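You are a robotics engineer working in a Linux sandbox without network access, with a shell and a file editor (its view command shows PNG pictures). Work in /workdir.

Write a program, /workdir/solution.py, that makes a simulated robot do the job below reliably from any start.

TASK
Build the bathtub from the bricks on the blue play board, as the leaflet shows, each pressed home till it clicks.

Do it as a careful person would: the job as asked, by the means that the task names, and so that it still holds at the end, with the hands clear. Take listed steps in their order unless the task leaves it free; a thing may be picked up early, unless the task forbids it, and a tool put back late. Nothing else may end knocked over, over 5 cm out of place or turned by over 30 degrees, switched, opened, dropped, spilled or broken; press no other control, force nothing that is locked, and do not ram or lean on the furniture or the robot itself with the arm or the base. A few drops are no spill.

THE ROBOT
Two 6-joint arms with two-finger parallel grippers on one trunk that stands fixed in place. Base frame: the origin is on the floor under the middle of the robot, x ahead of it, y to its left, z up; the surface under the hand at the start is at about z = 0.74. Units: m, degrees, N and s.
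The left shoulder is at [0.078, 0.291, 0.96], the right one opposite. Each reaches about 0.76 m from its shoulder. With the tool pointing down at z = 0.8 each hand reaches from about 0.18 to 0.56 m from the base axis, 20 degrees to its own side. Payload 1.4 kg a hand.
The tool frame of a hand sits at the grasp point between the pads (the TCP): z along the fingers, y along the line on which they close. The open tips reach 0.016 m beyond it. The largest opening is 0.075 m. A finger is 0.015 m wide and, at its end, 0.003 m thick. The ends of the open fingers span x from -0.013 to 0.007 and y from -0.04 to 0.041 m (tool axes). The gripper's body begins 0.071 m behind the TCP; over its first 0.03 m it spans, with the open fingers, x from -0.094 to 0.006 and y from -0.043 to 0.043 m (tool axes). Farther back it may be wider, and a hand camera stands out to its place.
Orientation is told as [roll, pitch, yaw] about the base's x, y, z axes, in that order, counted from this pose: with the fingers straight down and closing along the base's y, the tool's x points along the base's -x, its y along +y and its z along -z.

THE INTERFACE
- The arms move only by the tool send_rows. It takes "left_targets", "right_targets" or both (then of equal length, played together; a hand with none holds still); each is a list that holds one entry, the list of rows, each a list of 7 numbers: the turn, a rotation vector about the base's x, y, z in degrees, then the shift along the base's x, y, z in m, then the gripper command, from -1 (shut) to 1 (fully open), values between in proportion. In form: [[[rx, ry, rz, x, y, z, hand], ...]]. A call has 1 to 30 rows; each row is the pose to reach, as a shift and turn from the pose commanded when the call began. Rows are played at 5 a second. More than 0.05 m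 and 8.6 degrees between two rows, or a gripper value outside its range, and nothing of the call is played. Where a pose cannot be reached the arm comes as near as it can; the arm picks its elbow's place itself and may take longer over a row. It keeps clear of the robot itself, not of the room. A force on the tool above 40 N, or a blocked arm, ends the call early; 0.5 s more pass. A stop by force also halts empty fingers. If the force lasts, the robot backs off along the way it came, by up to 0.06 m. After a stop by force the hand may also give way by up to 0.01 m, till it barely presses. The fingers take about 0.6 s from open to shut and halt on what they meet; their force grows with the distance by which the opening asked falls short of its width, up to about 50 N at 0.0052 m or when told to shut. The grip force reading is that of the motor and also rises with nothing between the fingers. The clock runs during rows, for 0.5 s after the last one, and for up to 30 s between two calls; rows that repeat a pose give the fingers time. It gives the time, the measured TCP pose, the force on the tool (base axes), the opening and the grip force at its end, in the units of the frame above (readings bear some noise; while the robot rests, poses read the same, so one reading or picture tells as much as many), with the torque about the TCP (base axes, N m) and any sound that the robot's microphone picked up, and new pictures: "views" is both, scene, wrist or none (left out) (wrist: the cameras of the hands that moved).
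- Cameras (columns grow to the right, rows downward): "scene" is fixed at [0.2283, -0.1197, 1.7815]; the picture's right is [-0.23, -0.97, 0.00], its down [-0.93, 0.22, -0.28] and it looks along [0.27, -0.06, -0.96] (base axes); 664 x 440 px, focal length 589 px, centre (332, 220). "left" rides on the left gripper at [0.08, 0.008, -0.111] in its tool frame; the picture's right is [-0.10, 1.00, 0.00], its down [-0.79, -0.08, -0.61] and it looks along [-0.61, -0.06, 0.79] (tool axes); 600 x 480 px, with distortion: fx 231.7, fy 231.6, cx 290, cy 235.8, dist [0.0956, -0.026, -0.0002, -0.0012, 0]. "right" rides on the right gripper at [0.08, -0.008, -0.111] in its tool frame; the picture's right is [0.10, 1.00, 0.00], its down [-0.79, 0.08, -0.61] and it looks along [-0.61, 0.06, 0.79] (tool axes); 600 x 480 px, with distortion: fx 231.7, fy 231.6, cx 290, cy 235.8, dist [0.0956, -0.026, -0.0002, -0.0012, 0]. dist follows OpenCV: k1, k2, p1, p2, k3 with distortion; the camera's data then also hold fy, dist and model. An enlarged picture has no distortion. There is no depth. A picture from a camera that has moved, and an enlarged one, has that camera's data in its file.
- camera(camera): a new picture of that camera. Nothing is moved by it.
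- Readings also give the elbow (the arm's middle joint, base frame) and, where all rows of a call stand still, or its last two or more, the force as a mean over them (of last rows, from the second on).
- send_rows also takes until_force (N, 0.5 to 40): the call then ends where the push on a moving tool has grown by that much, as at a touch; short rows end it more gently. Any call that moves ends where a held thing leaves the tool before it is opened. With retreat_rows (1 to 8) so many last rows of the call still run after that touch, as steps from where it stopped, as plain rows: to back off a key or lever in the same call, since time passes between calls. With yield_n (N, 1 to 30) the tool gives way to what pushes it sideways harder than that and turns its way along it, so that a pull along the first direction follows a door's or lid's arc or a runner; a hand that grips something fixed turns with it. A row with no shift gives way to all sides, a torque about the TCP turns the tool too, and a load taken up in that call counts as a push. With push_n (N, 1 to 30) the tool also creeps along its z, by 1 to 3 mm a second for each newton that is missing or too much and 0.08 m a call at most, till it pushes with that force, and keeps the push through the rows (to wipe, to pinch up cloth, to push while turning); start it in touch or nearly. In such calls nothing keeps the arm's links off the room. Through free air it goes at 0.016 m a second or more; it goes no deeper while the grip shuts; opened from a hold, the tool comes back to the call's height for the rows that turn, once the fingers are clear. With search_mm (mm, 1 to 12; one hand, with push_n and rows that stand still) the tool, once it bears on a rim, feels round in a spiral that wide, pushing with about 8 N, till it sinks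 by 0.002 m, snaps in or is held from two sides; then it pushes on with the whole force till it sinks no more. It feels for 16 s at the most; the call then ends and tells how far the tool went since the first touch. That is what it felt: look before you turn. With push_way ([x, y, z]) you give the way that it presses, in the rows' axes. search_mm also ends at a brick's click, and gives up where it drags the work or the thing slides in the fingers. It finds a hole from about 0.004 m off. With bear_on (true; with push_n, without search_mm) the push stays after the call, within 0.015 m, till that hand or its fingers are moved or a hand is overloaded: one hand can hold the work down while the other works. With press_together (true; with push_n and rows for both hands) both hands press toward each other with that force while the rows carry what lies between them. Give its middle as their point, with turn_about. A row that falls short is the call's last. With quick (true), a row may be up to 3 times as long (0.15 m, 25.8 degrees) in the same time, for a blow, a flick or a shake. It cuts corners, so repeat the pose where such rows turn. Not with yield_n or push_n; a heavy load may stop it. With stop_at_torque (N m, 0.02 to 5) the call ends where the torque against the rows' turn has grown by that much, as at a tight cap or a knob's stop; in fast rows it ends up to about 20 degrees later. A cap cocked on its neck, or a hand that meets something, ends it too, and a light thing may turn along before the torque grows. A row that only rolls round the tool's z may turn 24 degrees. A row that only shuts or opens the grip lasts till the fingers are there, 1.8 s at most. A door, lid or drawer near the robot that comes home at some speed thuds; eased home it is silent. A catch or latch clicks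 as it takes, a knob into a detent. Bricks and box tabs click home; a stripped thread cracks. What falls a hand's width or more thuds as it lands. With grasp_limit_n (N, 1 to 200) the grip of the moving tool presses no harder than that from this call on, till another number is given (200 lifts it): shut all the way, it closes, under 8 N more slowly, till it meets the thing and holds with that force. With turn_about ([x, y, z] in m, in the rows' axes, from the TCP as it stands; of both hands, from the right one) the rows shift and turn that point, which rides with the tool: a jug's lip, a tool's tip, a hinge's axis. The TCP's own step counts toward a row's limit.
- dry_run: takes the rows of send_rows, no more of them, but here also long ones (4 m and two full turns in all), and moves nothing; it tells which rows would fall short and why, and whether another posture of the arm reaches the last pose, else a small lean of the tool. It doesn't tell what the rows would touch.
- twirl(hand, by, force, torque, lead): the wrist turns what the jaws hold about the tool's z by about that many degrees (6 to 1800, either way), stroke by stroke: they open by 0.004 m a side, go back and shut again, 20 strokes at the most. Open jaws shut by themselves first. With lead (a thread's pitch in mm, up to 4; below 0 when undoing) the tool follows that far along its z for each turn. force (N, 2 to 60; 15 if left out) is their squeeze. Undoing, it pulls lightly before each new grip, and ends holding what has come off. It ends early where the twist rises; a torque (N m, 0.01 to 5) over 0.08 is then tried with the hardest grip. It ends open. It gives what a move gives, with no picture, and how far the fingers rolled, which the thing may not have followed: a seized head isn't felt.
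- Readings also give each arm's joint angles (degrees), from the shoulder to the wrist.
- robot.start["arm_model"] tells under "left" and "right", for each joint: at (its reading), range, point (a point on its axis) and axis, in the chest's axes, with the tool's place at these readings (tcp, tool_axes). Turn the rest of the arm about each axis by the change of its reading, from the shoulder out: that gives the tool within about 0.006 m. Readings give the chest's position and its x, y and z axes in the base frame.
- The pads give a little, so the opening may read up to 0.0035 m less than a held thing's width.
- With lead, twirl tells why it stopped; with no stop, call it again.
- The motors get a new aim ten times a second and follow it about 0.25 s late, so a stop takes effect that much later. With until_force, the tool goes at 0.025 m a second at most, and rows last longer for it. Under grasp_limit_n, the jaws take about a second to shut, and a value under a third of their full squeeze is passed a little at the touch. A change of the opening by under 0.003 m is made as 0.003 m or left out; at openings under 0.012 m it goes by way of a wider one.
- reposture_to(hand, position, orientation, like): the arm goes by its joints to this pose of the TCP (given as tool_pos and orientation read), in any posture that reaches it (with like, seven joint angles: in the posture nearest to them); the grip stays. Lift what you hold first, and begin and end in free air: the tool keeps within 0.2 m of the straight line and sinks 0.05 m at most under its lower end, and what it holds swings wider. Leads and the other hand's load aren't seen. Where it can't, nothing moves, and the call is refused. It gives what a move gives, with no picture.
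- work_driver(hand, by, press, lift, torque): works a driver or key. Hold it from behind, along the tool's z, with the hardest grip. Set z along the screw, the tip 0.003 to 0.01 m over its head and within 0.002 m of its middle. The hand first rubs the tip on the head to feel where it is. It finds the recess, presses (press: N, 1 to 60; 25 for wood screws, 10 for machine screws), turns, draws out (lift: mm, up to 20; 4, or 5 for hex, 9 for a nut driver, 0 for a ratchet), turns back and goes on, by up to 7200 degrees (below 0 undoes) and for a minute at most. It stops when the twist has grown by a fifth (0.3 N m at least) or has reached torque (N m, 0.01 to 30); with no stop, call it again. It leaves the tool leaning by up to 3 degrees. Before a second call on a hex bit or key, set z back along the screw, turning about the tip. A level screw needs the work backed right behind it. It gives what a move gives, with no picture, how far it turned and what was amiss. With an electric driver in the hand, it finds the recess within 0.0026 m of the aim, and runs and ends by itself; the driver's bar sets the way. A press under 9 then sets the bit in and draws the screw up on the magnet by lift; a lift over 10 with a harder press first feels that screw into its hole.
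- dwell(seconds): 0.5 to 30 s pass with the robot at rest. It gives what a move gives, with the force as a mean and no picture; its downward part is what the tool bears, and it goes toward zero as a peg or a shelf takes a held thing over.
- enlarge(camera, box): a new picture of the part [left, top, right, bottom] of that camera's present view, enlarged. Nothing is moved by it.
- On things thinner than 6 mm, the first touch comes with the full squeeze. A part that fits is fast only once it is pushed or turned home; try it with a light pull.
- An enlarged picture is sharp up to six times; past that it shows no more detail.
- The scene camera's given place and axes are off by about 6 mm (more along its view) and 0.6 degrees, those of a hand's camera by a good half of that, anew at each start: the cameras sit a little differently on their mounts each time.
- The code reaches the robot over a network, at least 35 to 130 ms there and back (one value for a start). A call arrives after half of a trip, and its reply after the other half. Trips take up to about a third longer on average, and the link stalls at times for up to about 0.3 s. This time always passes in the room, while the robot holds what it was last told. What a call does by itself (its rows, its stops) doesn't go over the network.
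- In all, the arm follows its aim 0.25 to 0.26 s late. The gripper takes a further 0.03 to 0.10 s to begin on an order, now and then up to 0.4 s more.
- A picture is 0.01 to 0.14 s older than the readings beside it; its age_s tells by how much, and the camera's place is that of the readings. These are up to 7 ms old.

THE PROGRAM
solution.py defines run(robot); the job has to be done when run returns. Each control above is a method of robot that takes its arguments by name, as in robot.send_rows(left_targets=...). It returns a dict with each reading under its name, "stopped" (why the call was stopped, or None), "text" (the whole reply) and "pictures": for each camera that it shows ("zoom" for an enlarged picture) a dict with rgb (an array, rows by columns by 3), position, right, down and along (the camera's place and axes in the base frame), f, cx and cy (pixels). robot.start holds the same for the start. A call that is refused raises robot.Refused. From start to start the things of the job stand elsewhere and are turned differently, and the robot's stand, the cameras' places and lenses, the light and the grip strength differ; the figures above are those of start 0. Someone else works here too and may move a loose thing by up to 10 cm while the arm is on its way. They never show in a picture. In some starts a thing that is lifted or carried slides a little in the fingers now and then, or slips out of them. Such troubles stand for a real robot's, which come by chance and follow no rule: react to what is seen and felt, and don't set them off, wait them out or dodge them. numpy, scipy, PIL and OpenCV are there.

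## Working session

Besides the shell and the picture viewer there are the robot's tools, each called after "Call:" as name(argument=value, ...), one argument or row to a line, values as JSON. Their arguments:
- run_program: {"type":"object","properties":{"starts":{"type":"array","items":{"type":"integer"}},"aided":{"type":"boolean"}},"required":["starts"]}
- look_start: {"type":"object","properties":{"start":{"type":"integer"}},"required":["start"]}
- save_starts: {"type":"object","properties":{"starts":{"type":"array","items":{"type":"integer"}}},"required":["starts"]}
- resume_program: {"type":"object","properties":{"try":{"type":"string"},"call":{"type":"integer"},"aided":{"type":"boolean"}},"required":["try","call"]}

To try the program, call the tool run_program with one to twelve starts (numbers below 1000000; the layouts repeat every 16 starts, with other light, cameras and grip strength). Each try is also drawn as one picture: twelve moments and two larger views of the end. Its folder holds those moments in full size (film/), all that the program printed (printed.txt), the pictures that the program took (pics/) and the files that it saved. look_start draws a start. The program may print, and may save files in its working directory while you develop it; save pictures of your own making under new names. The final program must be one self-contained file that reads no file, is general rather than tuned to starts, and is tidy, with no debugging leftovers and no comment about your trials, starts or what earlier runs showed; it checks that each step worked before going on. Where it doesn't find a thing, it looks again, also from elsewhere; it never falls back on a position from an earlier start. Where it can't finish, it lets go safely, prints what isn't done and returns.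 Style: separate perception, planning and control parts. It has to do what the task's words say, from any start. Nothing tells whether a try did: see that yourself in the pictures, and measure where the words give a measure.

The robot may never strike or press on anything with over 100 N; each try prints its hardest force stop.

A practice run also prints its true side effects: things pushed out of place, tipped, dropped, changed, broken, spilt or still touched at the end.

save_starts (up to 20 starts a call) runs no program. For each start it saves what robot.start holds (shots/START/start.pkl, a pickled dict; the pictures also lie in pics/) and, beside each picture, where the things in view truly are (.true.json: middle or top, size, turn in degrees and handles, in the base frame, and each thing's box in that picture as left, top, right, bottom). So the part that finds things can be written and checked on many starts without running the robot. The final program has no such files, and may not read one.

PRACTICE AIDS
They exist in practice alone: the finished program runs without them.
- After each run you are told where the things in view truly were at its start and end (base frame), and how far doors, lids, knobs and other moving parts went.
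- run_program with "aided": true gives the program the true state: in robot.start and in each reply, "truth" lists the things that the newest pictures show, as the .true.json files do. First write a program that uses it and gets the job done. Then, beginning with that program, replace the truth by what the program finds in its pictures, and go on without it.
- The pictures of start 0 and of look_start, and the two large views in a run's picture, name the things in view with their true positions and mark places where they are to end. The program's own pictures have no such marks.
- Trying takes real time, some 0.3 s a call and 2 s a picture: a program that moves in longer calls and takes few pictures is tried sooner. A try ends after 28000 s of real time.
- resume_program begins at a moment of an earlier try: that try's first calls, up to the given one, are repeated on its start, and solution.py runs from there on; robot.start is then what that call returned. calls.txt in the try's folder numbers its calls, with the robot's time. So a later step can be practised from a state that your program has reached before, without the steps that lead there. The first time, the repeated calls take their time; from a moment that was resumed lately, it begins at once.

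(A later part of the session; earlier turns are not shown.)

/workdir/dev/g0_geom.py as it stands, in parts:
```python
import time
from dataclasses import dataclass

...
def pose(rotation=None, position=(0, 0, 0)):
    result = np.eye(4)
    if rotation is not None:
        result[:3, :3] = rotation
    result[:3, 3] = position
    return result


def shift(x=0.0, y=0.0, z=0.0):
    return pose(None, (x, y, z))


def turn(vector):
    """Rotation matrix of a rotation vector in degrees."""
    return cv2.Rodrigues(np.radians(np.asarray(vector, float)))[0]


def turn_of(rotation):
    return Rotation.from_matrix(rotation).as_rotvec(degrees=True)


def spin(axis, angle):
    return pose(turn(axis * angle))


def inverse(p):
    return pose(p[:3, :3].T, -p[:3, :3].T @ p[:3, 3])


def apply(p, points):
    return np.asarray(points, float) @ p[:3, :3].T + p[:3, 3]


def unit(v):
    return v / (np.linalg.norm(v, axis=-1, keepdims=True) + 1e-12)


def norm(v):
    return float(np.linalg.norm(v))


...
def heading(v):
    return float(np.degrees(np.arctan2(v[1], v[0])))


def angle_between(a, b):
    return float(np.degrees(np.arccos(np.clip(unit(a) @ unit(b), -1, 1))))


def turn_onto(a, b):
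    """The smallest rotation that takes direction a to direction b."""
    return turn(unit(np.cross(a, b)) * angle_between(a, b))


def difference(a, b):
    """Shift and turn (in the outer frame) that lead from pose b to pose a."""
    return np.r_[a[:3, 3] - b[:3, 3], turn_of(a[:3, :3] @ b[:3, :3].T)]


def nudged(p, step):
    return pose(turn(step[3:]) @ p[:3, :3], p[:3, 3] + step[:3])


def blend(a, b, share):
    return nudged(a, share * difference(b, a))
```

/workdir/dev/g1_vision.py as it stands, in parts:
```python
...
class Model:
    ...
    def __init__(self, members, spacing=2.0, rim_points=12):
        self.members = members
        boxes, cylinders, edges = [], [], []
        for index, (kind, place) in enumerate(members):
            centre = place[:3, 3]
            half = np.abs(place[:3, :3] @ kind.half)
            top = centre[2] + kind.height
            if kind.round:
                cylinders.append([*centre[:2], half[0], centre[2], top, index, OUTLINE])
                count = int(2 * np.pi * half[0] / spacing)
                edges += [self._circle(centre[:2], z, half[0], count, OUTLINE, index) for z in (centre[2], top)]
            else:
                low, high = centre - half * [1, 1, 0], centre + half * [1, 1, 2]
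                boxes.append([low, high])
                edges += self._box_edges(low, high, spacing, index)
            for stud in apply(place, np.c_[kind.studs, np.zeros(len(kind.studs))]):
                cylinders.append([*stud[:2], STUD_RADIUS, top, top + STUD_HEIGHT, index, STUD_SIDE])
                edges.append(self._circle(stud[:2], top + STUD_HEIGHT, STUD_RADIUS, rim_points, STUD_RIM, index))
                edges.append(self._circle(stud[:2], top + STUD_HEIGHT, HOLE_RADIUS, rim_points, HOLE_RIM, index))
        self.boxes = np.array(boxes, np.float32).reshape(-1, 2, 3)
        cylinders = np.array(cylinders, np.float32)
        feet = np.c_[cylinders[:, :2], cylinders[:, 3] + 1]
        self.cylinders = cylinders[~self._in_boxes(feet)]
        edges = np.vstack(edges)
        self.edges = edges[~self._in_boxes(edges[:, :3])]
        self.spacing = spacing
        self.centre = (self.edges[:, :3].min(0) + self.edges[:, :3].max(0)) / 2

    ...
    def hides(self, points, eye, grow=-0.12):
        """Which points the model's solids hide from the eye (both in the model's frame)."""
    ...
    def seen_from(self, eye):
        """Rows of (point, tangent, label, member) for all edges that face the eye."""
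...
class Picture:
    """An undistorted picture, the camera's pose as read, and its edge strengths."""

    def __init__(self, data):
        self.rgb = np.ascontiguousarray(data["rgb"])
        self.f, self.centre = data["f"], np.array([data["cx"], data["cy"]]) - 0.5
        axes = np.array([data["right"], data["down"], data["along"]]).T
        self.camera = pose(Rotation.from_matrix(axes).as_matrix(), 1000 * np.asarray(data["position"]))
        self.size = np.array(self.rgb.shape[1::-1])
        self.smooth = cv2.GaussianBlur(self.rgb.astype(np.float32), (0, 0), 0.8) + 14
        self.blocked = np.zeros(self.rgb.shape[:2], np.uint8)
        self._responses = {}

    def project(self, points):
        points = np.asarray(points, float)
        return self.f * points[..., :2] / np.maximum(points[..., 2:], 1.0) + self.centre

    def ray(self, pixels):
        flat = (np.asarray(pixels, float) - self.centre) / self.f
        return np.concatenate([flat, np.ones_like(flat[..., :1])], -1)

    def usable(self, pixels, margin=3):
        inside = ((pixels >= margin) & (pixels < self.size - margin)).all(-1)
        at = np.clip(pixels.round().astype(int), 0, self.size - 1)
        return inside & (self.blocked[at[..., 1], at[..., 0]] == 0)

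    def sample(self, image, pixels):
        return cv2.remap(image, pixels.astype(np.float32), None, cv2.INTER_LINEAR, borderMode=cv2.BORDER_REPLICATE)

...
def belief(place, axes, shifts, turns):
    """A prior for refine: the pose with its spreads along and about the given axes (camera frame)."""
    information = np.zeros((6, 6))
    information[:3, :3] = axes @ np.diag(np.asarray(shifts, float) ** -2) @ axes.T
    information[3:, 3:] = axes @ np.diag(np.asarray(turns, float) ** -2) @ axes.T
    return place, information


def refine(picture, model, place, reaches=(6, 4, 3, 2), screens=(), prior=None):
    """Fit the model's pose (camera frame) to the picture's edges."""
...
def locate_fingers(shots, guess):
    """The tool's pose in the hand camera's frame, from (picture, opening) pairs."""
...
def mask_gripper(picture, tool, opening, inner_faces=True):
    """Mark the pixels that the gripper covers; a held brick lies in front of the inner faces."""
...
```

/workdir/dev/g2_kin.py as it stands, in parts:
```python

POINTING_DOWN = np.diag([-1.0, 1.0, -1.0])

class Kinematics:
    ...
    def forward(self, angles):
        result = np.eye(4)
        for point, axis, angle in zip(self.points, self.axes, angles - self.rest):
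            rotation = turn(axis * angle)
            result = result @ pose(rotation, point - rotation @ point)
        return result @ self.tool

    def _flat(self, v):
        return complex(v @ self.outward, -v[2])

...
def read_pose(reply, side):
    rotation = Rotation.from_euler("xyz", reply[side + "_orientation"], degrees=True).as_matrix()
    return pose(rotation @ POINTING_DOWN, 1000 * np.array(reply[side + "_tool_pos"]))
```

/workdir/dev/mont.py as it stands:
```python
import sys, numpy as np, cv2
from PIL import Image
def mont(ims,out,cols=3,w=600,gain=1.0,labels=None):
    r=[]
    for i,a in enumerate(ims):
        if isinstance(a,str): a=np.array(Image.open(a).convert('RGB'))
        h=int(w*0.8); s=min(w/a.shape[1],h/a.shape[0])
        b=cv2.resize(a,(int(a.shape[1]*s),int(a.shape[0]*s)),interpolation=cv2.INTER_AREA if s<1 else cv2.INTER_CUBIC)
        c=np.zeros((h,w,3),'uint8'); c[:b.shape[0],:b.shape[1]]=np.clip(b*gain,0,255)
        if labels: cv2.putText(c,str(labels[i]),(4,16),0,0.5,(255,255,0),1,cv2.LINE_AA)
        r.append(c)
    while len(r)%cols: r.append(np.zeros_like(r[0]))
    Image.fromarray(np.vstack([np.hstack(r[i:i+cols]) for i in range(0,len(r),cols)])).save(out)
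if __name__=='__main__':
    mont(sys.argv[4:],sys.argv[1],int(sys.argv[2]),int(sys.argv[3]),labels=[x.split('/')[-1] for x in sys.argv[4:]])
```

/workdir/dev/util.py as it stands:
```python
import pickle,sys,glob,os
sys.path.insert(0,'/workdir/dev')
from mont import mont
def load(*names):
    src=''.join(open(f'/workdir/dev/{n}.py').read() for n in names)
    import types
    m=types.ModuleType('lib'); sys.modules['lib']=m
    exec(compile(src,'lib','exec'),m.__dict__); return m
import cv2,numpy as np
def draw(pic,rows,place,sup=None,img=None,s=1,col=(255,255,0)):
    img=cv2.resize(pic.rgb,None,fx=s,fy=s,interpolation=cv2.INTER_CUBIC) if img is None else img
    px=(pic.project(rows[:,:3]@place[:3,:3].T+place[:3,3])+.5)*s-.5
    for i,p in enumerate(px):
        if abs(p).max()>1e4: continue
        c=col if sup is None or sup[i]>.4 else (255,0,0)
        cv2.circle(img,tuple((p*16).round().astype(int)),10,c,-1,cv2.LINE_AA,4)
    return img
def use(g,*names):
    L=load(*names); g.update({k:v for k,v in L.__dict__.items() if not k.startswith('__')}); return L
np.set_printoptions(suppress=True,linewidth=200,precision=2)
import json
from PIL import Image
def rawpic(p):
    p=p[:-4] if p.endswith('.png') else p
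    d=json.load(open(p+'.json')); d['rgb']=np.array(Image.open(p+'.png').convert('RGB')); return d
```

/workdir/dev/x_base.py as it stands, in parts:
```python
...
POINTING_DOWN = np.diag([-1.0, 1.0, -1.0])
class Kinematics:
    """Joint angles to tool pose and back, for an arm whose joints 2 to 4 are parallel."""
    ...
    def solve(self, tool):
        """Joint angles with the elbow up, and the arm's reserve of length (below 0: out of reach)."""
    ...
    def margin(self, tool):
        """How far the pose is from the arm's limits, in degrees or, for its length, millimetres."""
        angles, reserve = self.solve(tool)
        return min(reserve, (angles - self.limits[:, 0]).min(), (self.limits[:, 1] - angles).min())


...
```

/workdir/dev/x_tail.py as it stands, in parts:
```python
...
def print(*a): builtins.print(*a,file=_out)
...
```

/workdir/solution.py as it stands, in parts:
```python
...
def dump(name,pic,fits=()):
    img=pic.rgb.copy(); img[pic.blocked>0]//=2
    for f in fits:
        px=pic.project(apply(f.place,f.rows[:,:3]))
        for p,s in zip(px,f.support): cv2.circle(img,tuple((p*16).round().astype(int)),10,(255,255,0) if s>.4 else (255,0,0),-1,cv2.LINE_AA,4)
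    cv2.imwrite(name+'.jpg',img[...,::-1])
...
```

```bash
cd /workdir/dev; python - <<'E'
s=open('g1_vision.py').read()
head,rest=s.split('class Model:',1)
open('g1_vision.py','w').write('''

# =============================================================================
# Perception: fitting the edges of known shapes to pictures
# =============================================================================

OUTLINE, STUD_RIM, HOLE_RIM, STUD_SIDE = range(4)


class Model:'''+rest)
E
cat > g0b_bricks.py <<'E'


# =============================================================================
# The bricks and the leaflet
# =============================================================================

PITCH, BRICK, PLATE = 16.0, 19.2, 6.4
STUD_HEIGHT, STUD_RADIUS, HOLE_RADIUS, PLAY = 4.15, 4.63, 2.9, 0.3
TABLE, BOARD = 740.0, 747.0
COLOURS = {"green": (10, 65, 22), "yellow": (170, 115, 10), "white": (190, 190, 190), "blue": (10, 40, 115),
           "pink": (170, 85, 115), "brown": (60, 35, 25), "purple": (55, 25, 100), "grey": (85, 85, 85),
           "red": (130, 15, 20)}


@dataclass(frozen=True)
class Kind:
    """A sort of brick. Its frame lies in the middle of its underside, with x along its length."""

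    colour: str
    studs_x: int
    studs_y: int
    height: float
    round: bool = False

    def __str__(self):
        shape = "round brick" if self.round else "plate" if self.height == PLATE else "brick"
        return f"{self.colour} {self.studs_y}x{self.studs_x} {shape}"

    @property
    def half(self):
        return np.array([self.studs_x * PITCH / 2 - PLAY, self.studs_y * PITCH / 2 - PLAY, self.height / 2])

    @property
    def studs(self):
        return np.array([[(i - (self.studs_x - 1) / 2) * PITCH, (j - (self.studs_y - 1) / 2) * PITCH, 0]
                         for i in range(self.studs_x) for j in range(self.studs_y)])

    @property
    def corners(self):
        return np.array(list(product((-1, 1), (-1, 1), (0, 2)))) * self.half

    @property
    def symmetry(self):
        """The smallest turn about its upright that leaves it looking the same."""
        return 180 if self.studs_x != self.studs_y else 90 if self.studs_x > 1 else 1


BASE = Kind("green", 10, 6, PLATE)
FOOT = Kind("yellow", 4, 2, BRICK)
FLOOR = Kind("white", 8, 2, PLATE)
WATER = Kind("blue", 3, 2, PLATE)
SIDE = Kind("white", 6, 1, BRICK)
END = Kind("white", 4, 1, BRICK)
BATHER = Kind("pink", 2, 2, BRICK, True)
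TRAY = Kind("brown", 4, 1, PLATE)
SOAP = Kind("purple", 2, 1, BRICK)
PIPE = Kind("grey", 2, 1, BRICK)
HOT = Kind("red", 1, 1, BRICK, True)
COLD = Kind("blue", 1, 1, BRICK, True)
SPOUT = Kind("grey", 2, 2, BRICK)


@dataclass(frozen=True)
class Step:
    """A brick's place on the base: the column and row of its middle, and its height in plates."""

    number: int
    kind: Kind
    column: float
    row: float
    level: int
    crosswise: bool = False

    @property
    def place(self):
        return pose(turn(90 * self.crosswise * Z),
                    ((self.column - 4.5) * PITCH, (self.row - 2.5) * PITCH, self.level * PLATE))


LEAFLET = [
    Step(2, FOOT, 2.5, 2.5, 1, True), Step(2, FOOT, 6.5, 2.5, 1, True),
    Step(3, FLOOR, 4.5, 3.5, 4), Step(3, FLOOR, 4.5, 1.5, 4),
    Step(4, WATER, 3, 2.5, 5), Step(4, WATER, 6, 2.5, 5),
    Step(5, SIDE, 4.5, 4, 5), Step(5, SIDE, 4.5, 1, 5),
    Step(6, END, 1, 2.5, 5, True), Step(6, END, 8, 2.5, 5, True),
    Step(7, BATHER, 3.5, 2.5, 6), Step(7, TRAY, 6, 2.5, 8, True),
    Step(8, SOAP, 6, 2.5, 9, True), Step(8, PIPE, 8, 2.5, 8, True),
    Step(9, COLD, 8, 4, 8), Step(9, HOT, 8, 1, 8),
    Step(10, PIPE, 8, 2.5, 11, True),
    Step(11, SPOUT, 7.5, 2.5, 14),
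]
KINDS = [BASE, *dict.fromkeys(step.kind for step in LEAFLET)]
E
sed -i 's/^from dataclasses import dataclass/from dataclasses import dataclass\nfrom functools import cache\nfrom itertools import product/' g0_geom.py
sed -i 's/apply(place, np.c_\[kind.studs, np.zeros(len(kind.studs))\])/apply(place, kind.studs)/' g1_vision.py
cat > g3_survey.py <<'E'


# =============================================================================
# Perception: finding bricks and the board from above
# =============================================================================

SCALE = 2.0
STUD_LEVEL = BOARD + 17
LOOKING_DOWN = np.array([[0.0, -1, 0], [-1, 0, 0], [0, 0, -1]])


@cache
def model_of(kind):
    return Model([(kind, pose())], 1.5 if kind.studs_x < 6 else 2.0, 16 if len(kind.studs) < 10 else 12)


@dataclass(eq=False)
class Part:
    """A brick, or the base with all that is built on it, somewhere in the room."""

    kind: Kind
    place: np.ndarray
    model: Model
    evidence: float = 0.0

    @property
    def middle(self):
        return apply(self.place, [0, 0, self.kind.height / 2])

    @property
    def tilt(self):
        return angle_between(self.place[:3, 2], Z)

    @property
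    def outline(self):
        return cv2.convexHull(apply(self.place, self.kind.corners)[:, :2].astype(np.float32))

    def overlaps(self, other):
        shared = cv2.intersectConvexConvex(self.outline, other.outline)[0]
        return shared > 0.3 * min(cv2.contourArea(self.outline), cv2.contourArea(other.outline))


def top_view(tiles, camera):
    """Join pictures from one camera pose into one that looks straight down from there."""
    f = SCALE * (camera[2, 3] - STUD_LEVEL)
    to_view = LOOKING_DOWN.T @ camera[:3, :3]
    rays = np.vstack([tile.ray(np.array([[0, 0], [0, 1], [1, 0], [1, 1]]) * tile.size) for tile in tiles]) @ to_view.T
    corners = np.clip(f * rays[:, :2] / np.maximum(rays[:, 2:], 0.05), np.array([-200, -330]) * SCALE, 200 * SCALE)
    origin, size = corners.min(0), tuple(np.ptp(corners, axis=0).astype(int))
    lens = np.array([[f, 0, -origin[0]], [0, f, -origin[1]], [0, 0, 1]])
    canvas, covered = np.zeros((*size[::-1], 3), np.float32), np.zeros(size[::-1], bool)
    for tile in tiles:
        warp = lens @ to_view @ np.linalg.inv([[tile.f, 0, tile.centre[0]], [0, tile.f, tile.centre[1]], [0, 0, 1]])
        colours = cv2.warpPerspective(tile.rgb, warp, size, flags=cv2.INTER_CUBIC, borderMode=cv2.BORDER_REPLICATE)
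        valid = cv2.warpPerspective(1 - tile.blocked, warp, size, flags=cv2.INTER_NEAREST) > 0
        shared = valid & covered
        gain = canvas[shared].mean(0) / colours[shared].mean(0) if shared.sum() > 200 else 1.0
        canvas[valid & ~covered] = (colours * gain)[valid & ~covered]
        covered |= valid
    view = Picture(np.clip(canvas, 0, 255).astype(np.uint8), f, -origin, pose(LOOKING_DOWN, camera[:3, 3]))
    view.blocked = cv2.dilate((~covered).astype(np.uint8), np.ones((7, 7), np.uint8))
    return view


def on_level(view, pixels, height):
    """The points of the room that show at these pixels, if they lie at this height."""
    rays = view.ray(pixels) @ view.camera[:3, :3].T
    return view.camera[:3, 3] + rays * (height - view.camera[2, 3]) / rays[..., 2:]


def hue(colour):
    colour = np.asarray(colour, float) + 4
    return colour / colour.sum(-1, keepdims=True)


def find_studs(view):
    """Pixels and colours of the studs in a top view: a dark hole inside a round rim."""
    log = np.log(view.smooth)
    gx, gy = cv2.Sobel(log, cv2.CV_32F, 1, 0, scale=1 / 8), cv2.Sobel(log, cv2.CV_32F, 0, 1, scale=1 / 8)
    mean = np.ones((1, 3), np.float32) / 3
    xx, yy, xy, gx, gy = [cv2.transform(v, mean) for v in (gx * gx, gy * gy, gx * gy, gx, gy)]
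    weight = ((view.blocked == 0) / (xx + yy + 0.02 ** 2)).astype(np.float32)
    y, x = np.mgrid[-13:14, -13:14] / SCALE
    angle, score = np.arctan2(y, x), 0
    for field, radius, pattern in ((0.7 * gx * weight ** 0.5, HOLE_RADIUS, np.cos(angle)),
                                   (0.7 * gy * weight ** 0.5, HOLE_RADIUS, np.sin(angle)),
                                   (0.3 * (xx - yy) * weight, STUD_RADIUS, np.cos(2 * angle)),
                                   (0.6 * xy * weight, STUD_RADIUS, np.sin(2 * angle))):
        ring = np.exp(-0.5 * ((np.hypot(x, y) - radius) / 0.35) ** 2)
        score = score + cv2.filter2D(field, -1, (ring * pattern / ring.sum()).astype(np.float32))
    rows, columns = np.nonzero((score >= cv2.dilate(score, np.ones((29, 29), np.uint8))) & (score > 0.57))
    return np.c_[columns, rows].astype(float), cv2.blur(view.rgb, (13, 13))[rows, columns]


def stud_grids(pixels, colours):
    """Studs of one colour on a common grid, each group as their numbers and their cells."""
    points, hues = pixels / SCALE, hue(colours)
    alike = np.linalg.norm(hues[:, None] - hues, axis=2) < 0.1
    misfit = np.abs(np.linalg.norm(points[:, None] - points, axis=2) - PITCH) + 99 * ~alike
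    grids = []
    for first, second in sorted(zip(*np.nonzero(np.triu(misfit < 2.5))), key=misfit.__getitem__):
        if any(first in cells and second in cells for cells in grids):
            continue
        along = points[second] - points[first]
        axes = np.array([along, PITCH * unit(along[::-1] * [1, -1])])
        cells, queue = {first: np.zeros(2, int)}, [first]
        for stud in queue:
            for move in ((1, 0), (-1, 0), (0, 1), (0, -1), (2, 0), (-2, 0)):
                miss = np.linalg.norm(points - points[stud] - move @ axes, axis=1) + 99 * ~alike[stud]
                if miss.min() < 2.5 and miss.argmin() not in cells:
                    cells[miss.argmin()] = cells[stud] + move
                    queue.append(miss.argmin())
        grids.append(cells)
    grids += [{i: np.zeros(2, int)} for i in range(len(points)) if not any(i in cells for cells in grids)]
    return [(list(cells), np.array(list(cells.values()))) for cells in grids]


def grid_places(view, kind, model, pixels, cells):
    """Level poses of a brick that explain a grid of studs and leave no stud in plain view unfound."""
    top = kind.height + STUD_HEIGHT
    points = on_level(view, pixels, BOARD + top)[:, :2] @ [1, 1j]
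    studs = kind.studs + top * Z
    for quarter in range(4 if len(model.members) > 1 else 2 if kind.symmetry == 180 else 1):
        grid = PITCH * (cells @ [1, 1j]) * 1j ** quarter
        grid -= grid.real.min() + 1j * grid.imag.min()
        yaw = np.angle(np.vdot(grid - grid.mean(), points - points.mean()))
        for corner in studs[:, :2] @ [1, 1j]:
            own = grid + corner
            if own.real.max() < kind.half[0] and own.imag.max() < kind.half[1]:
                origin = points.mean() - own.mean() * np.exp(1j * yaw)
                place = pose(turn(np.degrees(yaw) * Z), (origin.real, origin.imag, BOARD))
                shown = view.usable(view.project(apply(inverse(view.camera) @ place, studs)), 10)
                shown &= ~model.hides(studs, apply(inverse(place), view.camera[:3, 3]))
                if len(cells) >= max(0.72 * shown.sum(), 0.5 * min(len(studs), 24)):
                    yield place


def colour_error(view, part):
    """How far the colour on a part's upper faces is from that of its kind."""
    place = inverse(view.camera) @ part.place
    points = part.kind.corners * [0.6, 0.6, 1] if part.tilt > 45 else part.kind.studs + part.kind.height * Z
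    points = np.vstack([blend_points for blend_points in (points, (points + points.mean(0)) / 2)])
    pixels = view.project(apply(place, points))
    colours = view.sample(view.smooth, pixels[None, view.usable(pixels)]) if view.usable(pixels).any() else None
    if colours is None:
        return 1.0
    return float(np.percentile(np.linalg.norm(hue(colours[0] - 14) - hue(COLOURS[part.kind.colour]), axis=1), 30))


def fit_part(view, kind, model, place, reaches=(8, 6, 4, 4, 3, 2, 2)):
    """Fit a part near a pose in the room; its evidence is the share of its edges that the picture shows."""
    back = inverse(view.camera)
    prior = belief(back @ place, back[:3, :3], (20, 20, 6), (6, 6, 0.5 if kind.symmetry == 1 else 20))
    fit = refine(view, model, back @ place, reaches, prior=prior)
    evidence = fit.support.sum() / len(model.seen_from(inverse(fit.place)[:3, 3]))
    return Part(kind, view.camera @ fit.place, model, evidence), fit


def find_upright(view, base_model):
    """All bricks of a top view that show their studs, each with its fit."""
    pixels, colours = find_studs(view)
    found = []
    for members, cells in stud_grids(pixels, colours):
        colour = np.median(hue(colours[members]), axis=0)
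        for kind in KINDS:
            if norm(colour - hue(COLOURS[kind.colour])) < 0.14:
                model = base_model if kind == BASE else model_of(kind)
                for place in grid_places(view, kind, model, pixels[members], cells):
                    part, fit = fit_part(view, kind, model, place)
                    if fit.score < 0.75 and kind != BASE:
                        top = shift(*apply(place, kind.height * Z))
                        leaning = top @ spin(Y, -16) @ inverse(top) @ place
                        part, fit = max((part, fit), fit_part(view, kind, model, leaning), key=lambda f: f[1].score)
                    if fit.score > 0.45:
                        found.append((part, fit))
    return found


def without_doubles(parts):
    kept = []
    for part in sorted(parts, key=lambda p: (p.kind != BASE, -p.evidence)):
        if not any(part.overlaps(other) for other in kept):
            kept.append(part)
    return kept


def levelling(sightings, pivot, spreads):
    """The rise and the tilt about the pivot that set parts level on their ground.

    A sighting is a pose, its information matrix in the room's axes, and the height of its ground."""
    terms = []
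    for place, information, ground in sightings:
        spread = 4 * np.linalg.inv(information + 1e-3 * np.eye(6))[2:5, 2:5] + np.diag([0.3, 0.1, 0.1]) ** 2
        x, y = np.radians(place[:2, 3] - pivot[:2])
        terms.append((np.array([[1, y, -x], [0, 1, 0], [0, 0, 1]]), np.linalg.inv(spread),
                      np.r_[ground - place[2, 3], turn_of(turn_onto(place[:3, 2], Z))[:2]]))
    change = np.zeros(3)
    for width in (30, 15, 8, 4, 3, 3):
        matrix, pull = np.diag(np.asarray(spreads, float) ** -2), np.zeros(3)
        for jacobian, weight, miss in terms:
            rest = miss - jacobian @ change
            weight = weight / (1 + rest @ weight @ rest / width ** 2)
            matrix, pull = matrix + jacobian.T @ weight @ jacobian, pull + jacobian.T @ weight @ miss
        change = np.linalg.solve(matrix, pull)
    return shift(*pivot + change[0] * Z) @ pose(turn([*change[1:], 0])) @ shift(*-pivot)


def in_room_axes(information, camera):
    axes = np.kron(np.eye(2), camera[:3, :3])
    return axes @ information @ axes.T
E
python - <<'E'
s=open('/workdir/dev/g1_vision.py').read()
old=s[s.index('    def __init__(self, data):'):s.index('        self.size = np.array')]
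new='''    def __init__(self, rgb, f, centre, camera=None):
        self.rgb, self.f, self.centre, self.camera = np.ascontiguousarray(rgb), f, centre, camera
'''
s=s.replace(old,new).replace('"""An undistorted picture, the camera\'s pose as read, and its edge strengths."""','"""An undistorted picture, the camera\'s pose in the room, and its edge strengths."""')
s=s.replace('''    def project(self, points):
        points''','''    @classmethod
    def read(cls, data):
        axes = Rotation.from_matrix(np.array([data["right"], data["down"], data["along"]]).T).as_matrix()
        return cls(data["rgb"], data["f"], np.array([data["cx"], data["cy"]]) - 0.5,
                   pose(axes, 1000 * np.asarray(data["position"])))

    def project(self, points):
        points''')
open('/workdir/dev/g1_vision.py','w').write(s)
E
cat > /tmp/v.py <<'E'
import sys; sys.path.insert(0,'/workdir/dev')
from util import *
use(globals(),'g0_geom','g0b_bricks','g1_vision','g2_kin','g3_survey')
NAMES={'green base':BASE,'yellow':FOOT,'white two-by-eight':FLOOR,'blue two':WATER,'white one-by-six':SIDE,'white one-by-four':END,'pink':BATHER,'brown':TRAY,'purple':SOAP,'grey one':PIPE,'red':HOT,'blue round':COLD,'grey two':SPOUT}
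def truths(d):
    out={}
    for t in d['truth']:
        k=[v for n,v in NAMES.items() if t['name'].startswith(n)]
        if k: out[(t['name'],tuple(t['centre']))]=(k[0],np.array(t['centre'])*1000,t['yaw'],t['tilt'])
    return list(out.values())
for st in map(int,sys.argv[1:]):
    d=pickle.load(open(f'runs/022_start{st}/survey.pkl','rb')); tr=truths(d); allp=[]; t0=time.process_time()
    for v in d['views']:
        tiles=[Picture.read(t) for t in v['tiles']]
        for t in tiles: mask_gripper(t,v['tool'],v['w'])
        cam=v['T']@inverse(v['tool']); view=top_view(tiles,cam)
        found=find_upright(view,model_of(BASE)); keep=without_doubles([p for p,f in found]); found=[(p,f) for p,f in found if p in keep]
        C=levelling([(p.place,in_room_axes(f.information,view.camera),BOARD) for p,f in found],v['T'][:3,3],(8,4,4))
        for p,f in found: p.place=C@p.place
        # yaw and shift against the truth
        A=[];B=[]
        for p,f in found:
            c=[t for t in tr if t[0]==p.kind and norm(t[1][:2]-p.middle[:2])<35]
            if c: A.append(complex(*(p.middle-v['T'][:3,3])[:2])); B.append(complex(*(c[0][1]-v['T'][:3,3])[:2]))
        A,B=np.array(A),np.array(B); yaw=np.angle(np.vdot(A-A.mean(),B-B.mean())); off=B.mean()-A.mean()*np.exp(1j*yaw)
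        print(st,v['side'][0],len(found),'E',difference(C@v['T'],v['T'])[2:5],'yaw %.1f off %.1f %.1f rms %.1f'%(np.degrees(yaw),off.real,off.imag,np.abs(A*np.exp(1j*yaw)+off-B).mean()),' '.join('%s%d:%d/%d'%(p.kind.colour[:2],len(p.kind.studs),100*p.evidence,100*f.score)+('(t%d z%d)'%(p.tilt,p.place[2,3]) if p.tilt>3 or abs(p.place[2,3]-747)>3 else '') for p,f in found))
        allp+=[p for p,f in found]
    keep=without_doubles(allp)
    need=[BASE]+[s.kind for s in LEAFLET]
    print('   t %.1f'%(time.process_time()-t0),'diff',{str(k):sum(p.kind==k for p in keep)-need.count(k) for k in KINDS if sum(p.kind==k for p in keep)!=need.count(k)})
E
cd /workdir; python /tmp/v.py 0 5 7 13
```

```text
0 l 6 E [ 1.9  -0.83  1.6 ] yaw -0.8 off 6.6 -4.4 rms 11.8 wh16:55/66 ye8:90/90 wh4:73/88 br4:86/86 wh4:71/89 gr2:82/82
0 l 8 E [-0.06 -0.45  1.47] yaw 2.0 off 1.2 4.8 rms 2.0 wh16:89/89 wh6:94/94 br4:80/80(t6 z758) ye8:88/88 pi4:85/85 wh4:94/94 gr2:87/87 ye8:88/88
0 r 8 E [-0.17  1.34  1.74] yaw -0.6 off 1.7 2.5 rms 0.5 bl6:87/87 wh6:89/89 wh16:85/85 bl6:85/85 wh4:90/90 gr2:82/82(t0 z750) gr2:82/82 pu2:89/88(t15 z745)
0 r 6 E [-0.76  0.43  1.49] yaw -0.6 off -1.2 1.0 rms 0.4 bl6:86/86 wh16:92/92 gr60:84/91 bl6:68/87 wh6:90/90 gr2:78/78
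0 r 8 E [-0.38 -0.84  1.27] yaw -0.4 off -0.8 -2.4 rms 0.4 wh16:47/90 bl6:66/83 gr4:67/72(t0 z738) gr60:86/87 ye8:91/91 pi4:89/89 gr2:83/83 gr2:44/63
   t 2.5 diff {'grey 1x2 brick': 1, 'blue 1x1 round brick': -1, 'red 1x1 round brick': -1, 'grey 2x2 brick': -1}
5 l 9 E [ 5.59 -1.15 -3.35] yaw 1.9 off -0.4 -4.7 rms 0.9 wh4:83/83 ye8:85/85 ye8:94/94 pi4:68/83 wh16:87/87 br4:93/93 gr2:84/84 re1:82/82(t2 z750) bl1:85/85
5 l 7 E [ 3.38 -2.18 -2.73] yaw 2.1 off -2.2 -7.1 rms 1.4 wh16:88/88 wh4:80/80 gr2:88/88 pi4:88/88 br4:85/91 re1:81/81(t0 z743) bl1:85/85
5 r 6 E [ 3.43 -0.78  1.71] yaw -2.1 off 1.1 4.1 rms 1.0 gr4:74/79(t2 z735) bl6:88/88(t1 z750) bl6:83/83 wh4:68/89 wh4:93/93(t9 z749) pu2:74/81
5 r 9 E [ 0.81 -1.06  0.55] yaw -2.4 off -0.9 1.5 rms 0.6 wh6:91/91 gr60:37/90 wh16:91/91 bl6:83/83 bl6:56/83 gr4:87/87 pu2:84/84 gr2:81/81 wh4:82/82(t10 z746)
5 r 7 E [ 0.9  -1.14 -0.37] yaw -2.3 off 0.4 -0.5 rms 0.5 gr4:82/82 wh4:82/82 gr60:89/89 gr2:78/78 wh16:88/88 pu2:77/78 gr2:51/51(t0 z743)
   t 1.8 diff {'white 1x6 brick': -1, 'red 1x1 round brick': 1}
7 l 7 E [2.2  1.15 0.72] yaw -1.5 off 0.1 -1.2 rms 1.1 br4:89/89 wh16:82/87 ye8:50/83 wh6:91/91 gr2:79/79(t0 z750) re1:83/83(t0 z743) bl1:85/85
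7 l 9 E [-0.06  1.37 -0.19] yaw -1.7 off -0.7 0.1 rms 1.3 ye8:84/84 gr2:88/88 wh6:94/94 wh16:88/88 ye8:92/92 pi4:87/87 br4:87/87 re1:83/83(t1 z742) bl1:85/85
7 r 6 E [-1.16  2.04  2.95] yaw 1.9 off 5.0 8.7 rms 0.1 wh16:69/69 bl6:86/86 gr4:84/85(t20 z748) gr2:57/78 pu2:93/93 gr2:51/74
7 r 7 E [-1.93  0.95  2.96] yaw 1.6 off -0.9 2.7 rms 0.5 wh16:92/92 gr60:40/90 bl6:84/85 bl6:90/90 gr4:64/64(t13 z745) pu2:83/83 gr2:48/72
7 r 4 E [-1.22 -1.08  2.81] yaw 1.6 off -1.3 -4.4 rms 0.7 wh16:69/70 gr60:73/91 bl6:80/80 ye8:89/89
   t 3.3 diff {'white 1x6 brick': -1, 'white 1x4 brick': -2, 'grey 1x2 brick': 1}
13 l 3 E [ 4.03 -0.95 -2.41] yaw -2.8 off -2.8 -2.5 rms 0.3 ye8:83/83 ye8:89/89 br4:85/85
13 l 9 E [ 1.94 -1.14 -1.44] yaw -2.6 off -2.8 -4.1 rms 0.8 br4:88/88 ye8:66/81 ye8:88/88 wh4:90/90 wh6:86/86 gr2:79/79(t0 z750) wh16:85/85 re1:80/80 bl1:82/82
13 r 8 E [-2.16  0.18  1.96] yaw 1.9 off -0.3 3.3 rms 0.4 wh16:90/90 bl6:91/91 bl6:91/91 wh6:65/93 pu2:94/94 gr4:84/84 gr2:81/81 wh4:87/87
13 r 5 E [-0.53 -0.95  1.63] yaw 2.2 off -1.1 0.2 rms 0.1 bl6:92/92 wh16:94/94 gr60:94/94 wh6:94/94 pu2:85/85
13 r 7 E [-0.59 -2.23  0.98] yaw 2.2 off -1.6 -2.4 rms 1.0 gr60:87/93 gr2:65/67(t2 z743) gr2:87/87 wh4:90/90 bl1:49/54(t5 z749) re1:85/85(t0 z743) bl1:88/88(t0 z743)
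   t 3.1 diff {'pink 2x2 round brick': -1, 'blue 1x1 round brick': 1}
```

```bash
cd /workdir; python - <<'E'
import pickle,glob,json,cv2,numpy as np
ims=[]
for st in (4,10,12,14):
    L=pickle.load(open(f'runs/005_start{st}/log.pkl','rb'))
    z=[(kw,r) for n,kw,r in L if n=='enlarge' and kw['camera']=='scene']
    print(st,len(z),[kw['box'] for kw,r in z][:3])
    if z: ims.append(cv2.resize(z[min(1,len(z)-1)][1]['pictures']['zoom']['rgb'],(498,330)))
sc=[cv2.resize(cv2.imread(f'shots/{s}/pics/000_scene.png')[...,::-1],(498,330)) for s in (1,5,9,13)]
while len(ims)<4: ims.append(np.zeros_like(sc[0]))
cv2.imwrite('pics/t.png',np.vstack([np.hstack(sc),np.hstack(ims)])[...,::-1])
for s in range(0,16,3):
    d=json.load(open(f'shots/{s}/pics/000_scene.json')); print(s,np.round(d['position'],2),np.round(d['along'],2),d['f'])
E
```

```text
4 1 [[200, 100, 500, 300]]
10 1 [[200, 100, 500, 300]]
12 1 [[200, 100, 500, 300]]
14 1 [[200, 100, 500, 300]]
0 [ 0.23 -0.12  1.78] [ 0.27 -0.06 -0.96] 588.9
3 [ 0.28 -0.12  1.79] [ 0.18 -0.01 -0.98] 584.0
6 [ 0.31 -0.92  1.41] [ 0.2   0.73 -0.65] 472.4
9 [ 0.1  -0.88  1.88] [ 0.3   0.53 -0.79] 598.0
12 [ 0.27 -0.7   1.66] [ 0.21  0.49 -0.85] 418.2
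15 [0.16 0.04 1.88] [ 0.31 -0.08 -0.95] 527.1
```

View /workdir/pics/t.png

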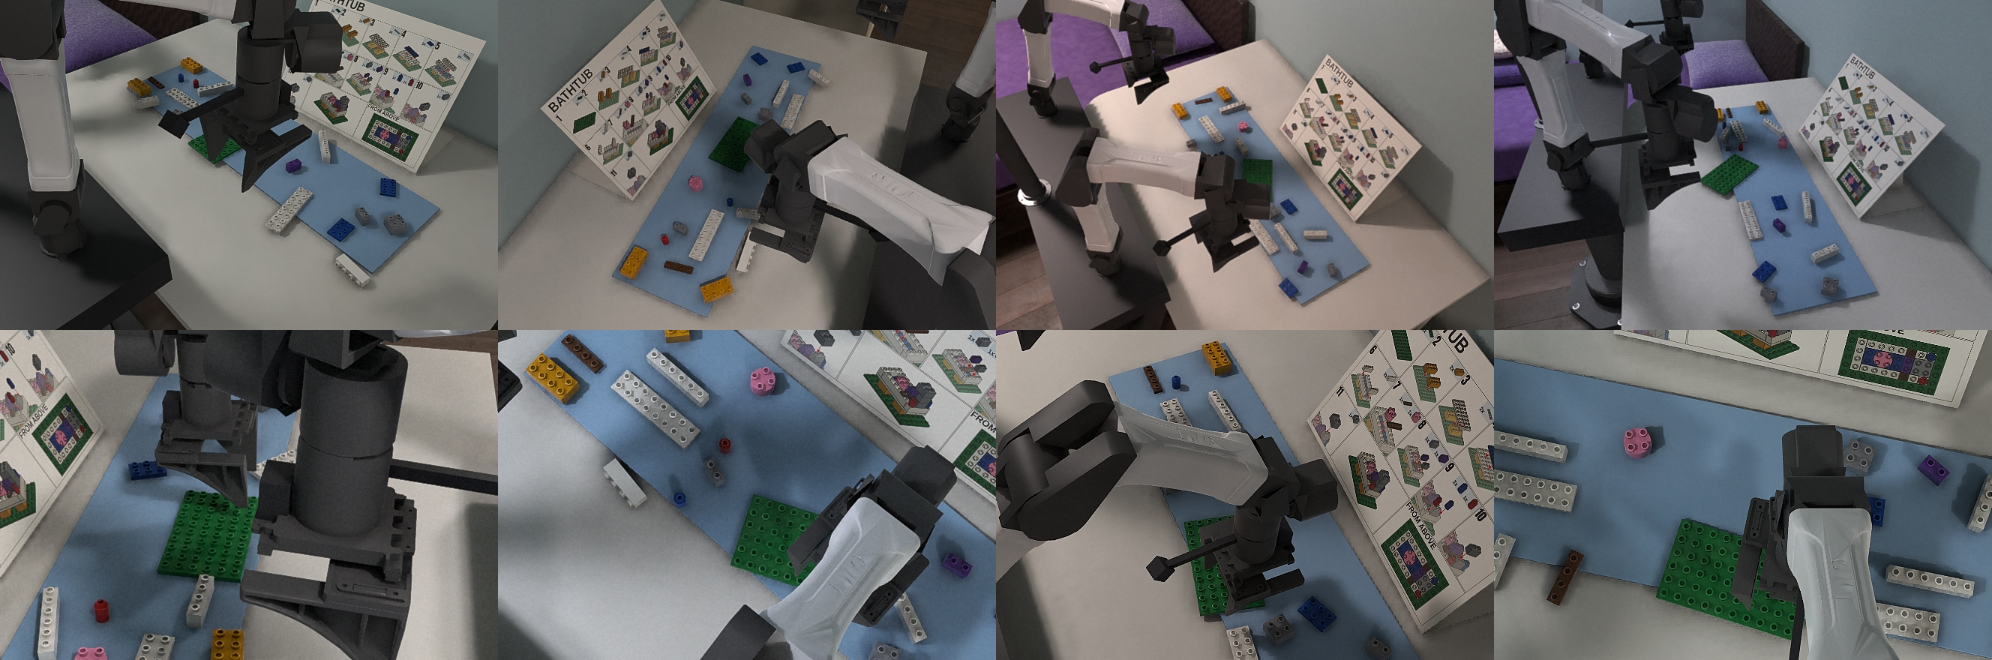

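```bash
cd /workdir; python - <<'E'
import sys; sys.path.insert(0,'/workdir/dev')
from util import *
use(globals(),'g0_geom','g0b_bricks','g1_vision','g2_kin','g3_survey')
d=pickle.load(open('runs/022_start7/survey.pkl','rb')); s=d['start']
print(s['right_joint angles'],s['right_tool_pos'],s['right_ft_force'],s['right_torque'])
t=d['views'][2]['tiles']; print([(x['f'],x['cx'],x['cy'],x['rgb'].shape) for x in t][:3], s['pictures']['right']['f'],s['pictures']['right']['cx'],s['pictures']['right']['cy'])
K=Kinematics(s['arm_model']['right'],1000*np.array(s['chest position']))
print(K.limits.T,K.rest); print(K.points.T); print(K.axes.T); print(K.tool[:3,3])
for cy in (-560,-330,-100):
  for sg in (1,-1):
    for R in (400,420,440):
        pan=np.degrees(np.arcsin((cy+300)/R)); x=60+R*np.cos(np.radians(pan))
        out=[]
        for yaw in (90*sg,pan+90*sg):
            T=pose(turn(Z*yaw)@turn(Y*25)@POINTING_DOWN,[x,cy,960]); out.append(round(K.margin(T)))
        print(cy,sg,R,int(x),out,end=' | ')
    print()
E
ls runs/01*_start4/*.pkl | head -20
```

```text
[-29.7, 6.0, 0.0, 102.5, 71.4, 90.6, -29.5] [0.2751, -0.4493, 0.9613] [0.3, 0.4, -0.4] [-0.03, -0.02, 0.01]
[(814.5, 599.1, 781.1, (479, 600, 3)), (811.9, -0.3, 779.9, (479, 600, 3)), (1044.0, 595.0, 459.8, (479, 600, 3))] 231.7 290.0 235.8
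[[-148.  -88.    2.  -88.    2. -118.]
 [ 173.  118.  175.   88.  178.  118.]] [-29.66   6.01 102.54  71.4   90.62 -29.53]
[[  60.    77.4  101.4  319.8  354.2  319.7]
 [-300.1 -310.  -323.6 -448.  -467.6 -448.4]
 [ 919.1  960.  1222.6 1201.5 1127.5 1092.2]]
[[ 0.    0.49  0.49  0.49 -0.87 -0.  ]
 [ 0.    0.87  0.87  0.87  0.49 -0.01]
 [ 1.    0.    0.    0.   -0.   -1.  ]]
[ 275.1 -449.6  961.4]
-560 1 400 363 [-1, 7] | -560 1 420 389 [1, 4] | -560 1 440 414 [3, 0] | 
-560 -1 400 363 [-31, 7] | -560 -1 420 389 [-29, 4] | -560 -1 440 414 [-38, 0] | 
-330 1 400 458 [10, 7] | -330 1 420 478 [8, 4] | -330 1 440 498 [4, 0] | 
-330 -1 400 458 [4, 7] | -330 -1 420 478 [0, 4] | -330 -1 440 498 [-4, 0] | 
-100 1 400 406 [-19, 7] | -100 1 420 429 [-28, 4] | -100 1 440 451 [-26, 0] | 
-100 -1 400 406 [12, 7] | -100 -1 420 429 [13, 4] | -100 -1 440 451 [14, 0] | 
runs/010_start4/a.pkl
runs/010_start4/s.pkl
runs/019_start4/log.pkl
```

```bash
cd /workdir/dev; python - <<'E'
s=open('g3_survey.py').read()
s=s.replace('''    to_view = LOOKING_DOWN.T @ camera[:3, :3]
''','''    axes = turn(heading(camera[:3, 0]) * Z) @ np.diag([1.0, -1, -1])
    to_view = axes.T @ camera[:3, :3]
''').replace('LOOKING_DOWN = np.array([[0.0, -1, 0], [-1, 0, 0], [0, 0, -1]])\n','').replace('pose(LOOKING_DOWN, camera[:3, 3])','pose(axes, camera[:3, 3])')
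s=s.replace("np.array([-200, -330]) * SCALE, 200 * SCALE)","-VIEW_LIMITS * SCALE, VIEW_LIMITS * SCALE)").replace("STUD_LEVEL = BOARD + 17\n","STUD_LEVEL = BOARD + 17\nVIEW_LIMITS = np.array([310, 200])\n")
open('g3_survey.py','w').write(s)
E
cat > g5_arm.py <<'E'


# =============================================================================
# Control: one arm with its gripper and its camera
# =============================================================================

WIDEST = 75.0
FRICTION = np.array([0.3, 1.0, 0.6, 0.4, 0.35, 0.33])
STIFFNESS = np.array([80.0, 80.0, 80.0, 10.0, 10.0, 10.0])


class Setback(Exception):
    """A step did not go as planned, and the table has to be looked at again."""


class Arm:
    """Moves by joint angles, allowing for friction and for the error of its readings."""

    def __init__(self, robot, side):
        start = robot.start
        self.robot, self.side, self.reply = robot, side, start
        self.kinematics = Kinematics(start["arm_model"][side], 1000 * np.array(start["chest position"]))
        self.commanded, self.opening = read_pose(start, side), WIDEST
        self.lens = {key: value for key, value in start["pictures"][side].items() if key != "rgb"}
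        self.tool_in_camera = inverse(Picture.read(start["pictures"][side]).camera) @ self.commanded
        self.error, self.sag, self.friction = np.zeros(6), np.zeros(6), FRICTION.copy()
        self.clicks = 0

    @property
    def angles(self):
        return np.delete(self.reply[self.side + "_joint angles"], 2)

    @property
    def width(self):
        return 1000 * self.reply[self.side + "_gripper_width"]

    @property
    def pose(self):
        return self.pose_at(self.angles)

    @property
    def camera(self):
        return self.pose @ inverse(self.tool_in_camera)

    def _error_at(self, tool):
        return (self.error.reshape(2, 3) @ turn(self.kinematics.bearing(tool) * Z).T).ravel()

    def pose_at(self, angles):
        read = self.kinematics.forward(angles)
        return nudged(read, self._error_at(read))

    def angles_for(self, tool):
        return self.kinematics.solve(nudged(tool, -self._error_at(tool)))[0]

    def margin(self, tool):
        return self.kinematics.margin(nudged(tool, -self._error_at(tool)))

    def correct(self, tool):
        """Take this as the true pose of the tool."""
        read = self.kinematics.forward(self.angles)
        self.error = (difference(tool, read).reshape(2, 3) @ turn(self.kinematics.bearing(read) * Z)).ravel()

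    def send(self, commands, opening=None):
        """Play joint commands, a row each, with more rows in between where a step is too long."""
        self.opening = self.opening if opening is None else min(opening, WIDEST)
        poses = [self.commanded]
        for command in commands:
            last, goal = poses[-1], self.kinematics.forward(command)
            step = difference(goal, last)
            count = int(max(norm(step[:3]) / 48, norm(step[3:]) / 8.2)) + 1
            poses += [blend(last, goal, (i + 1) / count) for i in range(count)]
        for first in range(1, len(poses), 30):
            batch = poses[first:first + 30]
            steps = [difference(p, self.commanded) for p in batch]
            rows = [[*step[3:].tolist(), *(step[:3] / 1000).tolist(), 2 * self.opening / WIDEST - 1] for step in steps]
            self.reply = self.robot.send_rows(**{self.side + "_targets": [rows]})
            self.clicks += "click" in str(self.reply.get("heard"))
            self.commanded = batch[-1]
            if self.reply["stopped"]:
                self.commanded = read_pose(self.reply, self.side)
                raise Setback(f"the {self.side} arm was stopped: {self.reply['stopped']}")

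    def follow(self, path, opening=None, free=True):
        """Run through joint angles; from a move in free air, learn how far the joints fall short."""
        steps = np.diff([self.angles, *path], axis=0)
        ways, way = [], np.zeros(6)
        for step in steps:
            way = np.where(np.abs(step) > 0.03, np.sign(step), way)
            ways.append(way)
        commands = [angles + self.sag + self.friction * way for angles, way in zip(path, ways)]
        self.send(commands + commands[-1:], opening)
        if free:
            short = np.clip(path[-1] - self.angles, -1, 1) * (np.abs(steps[-3:].sum(0)) > 0.5)
            self.sag += 0.4 * short
            self.friction = np.clip(self.friction + 0.2 * way * short, 0.3 * FRICTION, 2.5 * FRICTION)

    def glide(self, *goals, pace=12.0, opening=None, free=True):
        """Move the tool along straight lines, by pace millimetres a row."""
        path, last = [], self.pose
        for goal in goals:
            path += [self.angles_for(p) for p in straight(last, goal, pace)]
            last = goal
        self.follow(path, opening, free)

    def rest(self, opening=None, rows=2):
        """Stop pushing, and then set the fingers."""
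        self.send([self.angles + self.sag] * rows, opening)

    def picture(self, points, holding=False):
        """An enlarged picture that shows these points of the room, with the gripper masked."""
        camera = self.camera
        points = apply(inverse(camera), points)
        flat = np.clip(points[:, :2] / np.maximum(points[:, 2:], 20), -1.3, 1.3)
        square = (flat ** 2).sum(1, keepdims=True)
        k1, k2 = self.lens["dist"][:2]
        pixels = self.lens["f"] * flat * (1 + k1 * square + k2 * square ** 2) + [self.lens["cx"], self.lens["cy"]]
        size = np.array(self.robot.start["pictures"][self.side]["rgb"].shape[1::-1])
        half = np.minimum(size / 2, size / 2 * max(1 / 6, (np.ptp(pixels, axis=0) / size).max()))
        middle = np.clip((pixels.min(0) + pixels.max(0)) / 2, half, size - half)
        box = np.r_[middle - half, middle + half].round().astype(int).tolist()
        picture = Picture.read(self.robot.enlarge(camera=self.side, box=box)["pictures"]["zoom"])
        picture.camera = camera
        mask_gripper(picture, self.tool_in_camera, self.width, not holding)
        return picture

    def calibrate(self):
        """Find out how the camera sits on the gripper, from the look of the fingers."""
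        shots = []
        for opening in (WIDEST, 22.0):
            self.rest(opening)
            picture = self.picture(apply(self.pose, list(product((-25, 15), (-62, 62), (-35, 25)))))
            picture.blocked[:] = 0
            shots.append((picture, self.width))
        score, tool = locate_fingers(shots, self.tool_in_camera)
        if score > 0.5:
            self.tool_in_camera = tool
        return score > 0.5

    def top_view(self):
        """The table under the camera as seen from straight above."""
        foot = self.camera[:3, 3] * [1, 1, 0] + STUD_LEVEL * Z
        frame = pose(turn(self.kinematics.bearing(self.pose) * Z), foot)
        tiles = [self.picture(apply(frame, list(product(outward, across, [0]))))
                 for outward in ((-125, 90), (80, 295)) for across in ((-185, 5), (-5, 185))]
        return top_view(tiles, self.camera)
E
cat > g4_plan.py <<'E'


def straight(start, goal, pace):
    """Poses on the straight way to the goal, at most pace millimetres apart."""
    step = difference(goal, start)
    count = int(max(norm(step[:3]), 5 * norm(step[3:])) / pace) + 1
    return [blend(start, goal, (i + 1) / count) for i in range(count)]


def lookout(arm, bearing):
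    """A pose high over the table from which the hand's camera looks nearly straight down."""
    side = 90 if arm.side == "right" else -90
    return shift(*arm.kinematics.foot) @ spin(Z, bearing) @ pose(
        turn(side * Z) @ turn(22 * Y) @ POINTING_DOWN, (385, 0, TABLE + 215))


def resting(arm):
    """A pose out of the other arm's way."""
    return shift(*arm.kinematics.foot) @ spin(Z, -35 if arm.side == "right" else 35) @ pose(
        POINTING_DOWN, (260, 0, TABLE + 210))


def swing(arm, start, goal):
    """Joint angles from start to goal, easing in and out."""
    step = difference(arm.pose_at(goal), arm.pose_at(start))
    count = int(max(norm(step[:3]) / 32, norm(step[3:]) / 5.5, np.abs(goal - start).max() / 7)) + 2
    shares = np.arange(1, count + 1) / count
    return [start + (goal - start) * (0.6 * share + 0.2 * (1 - np.cos(np.pi * share))) for share in shares]
E
python - <<'E'
s=open('/workdir/dev/g2_kin.py').read()
s=s.replace('''POINTING_DOWN = np''','''
# =============================================================================
# Planning: reach, clearance, grasps and routes
# =============================================================================

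POINTING_DOWN = np''')
s=s.replace('''    def _flat(self, v):''','''    def bearing(self, tool):
        return heading(tool[:2, 3] - self.foot)

    def torques(self, angles, point, force):
        """The joints' torques (N m) with which the tool exerts a force at a point."""
        result, chain = [], np.eye(4)
        for origin, axis, angle in zip(self.points, self.axes, angles - self.rest):
            result.append(chain[:3, :3] @ axis @ np.cross(point - apply(chain, origin), force) / 1000)
            rotation = turn(axis * angle)
            chain = chain @ pose(rotation, origin - rotation @ origin)
        return np.array(result)

    def _flat(self, v):''')
open('/workdir/dev/g2_kin.py','w').write(s)
E
cat > x_dev.py <<'E'


# ---- development helpers ----
import pickle, builtins, os
np.set_printoptions(suppress=True, linewidth=220, precision=2)
_out = open('out.txt', 'a', buffering=1)
def print(*a): builtins.print(*a, file=_out)
class Rec:
    def __init__(s, robot): s.robot = robot; s.start = robot.start; s.log = []; s.Refused = robot.Refused; s.truth = robot.start.get('truth', []); s.calls = 0
    def __getattr__(s, n):
        def f(**kw):
            r = getattr(s.robot, n)(**kw); s.calls += 1
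            s.truth = r.get('truth', s.truth)
            s.log.append((n, kw, {k: v for k, v in r.items() if k not in ('pictures', 'truth')})); return r
        return f
E
cat > /tmp/e.py <<'E'
def run(robot):
    robot=Rec(robot); out={'views':[],'truth':robot.truth}
    for side,bs in (('left',(-8,-30)),('right',(-34,-10,14))):
        a=Arm(robot,side)
        for i,b in enumerate(bs):
            path=swing(a,a.angles,a.angles_for(lookout(a,b))); a.follow(path,opening=WIDEST if i==0 else None)
            print(side,b,'miss',path[-1]-a.angles,'sag',a.sag,'fr',a.friction,'fk',difference(a.pose,read_pose(a.reply,side)))
            if i==0: print(a.calibrate()); a.rest(6)
            v=a.top_view()
            out['views'].append(dict(side=side,T=a.pose,rgb=v.rgb,f=v.f,centre=v.centre,camera=v.camera,blocked=v.blocked))
        if side=='left': a.follow(swing(a,a.angles,a.angles_for(resting(a))))
    out['log']=robot.log; out['start']=robot.start
    pickle.dump(out,open('survey.pkl','wb'))
E
cat > mk.sh <<'E'
#!/bin/bash
cd /workdir/dev; cat g0_geom.py g0b_bricks.py g1_vision.py g3_survey.py g2_kin.py g4_plan.py g5_arm.py $(ls g6_*.py 2>/dev/null) "$@" > /workdir/solution.py; python -m py_compile /workdir/solution.py
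E
chmod +x mk.sh; ./mk.sh x_dev.py /tmp/e.py; python -c "
import pickle; print(pickle.load(open('/workdir/runs/022_start7/survey.pkl','rb'))['start']['pictures']['right'].keys())"
```

```text
dict_keys(['position', 'right', 'down', 'along', 'f', 'cx', 'cy', 'fy', 'dist', 'model', 'age_s', 'rgb'])
```

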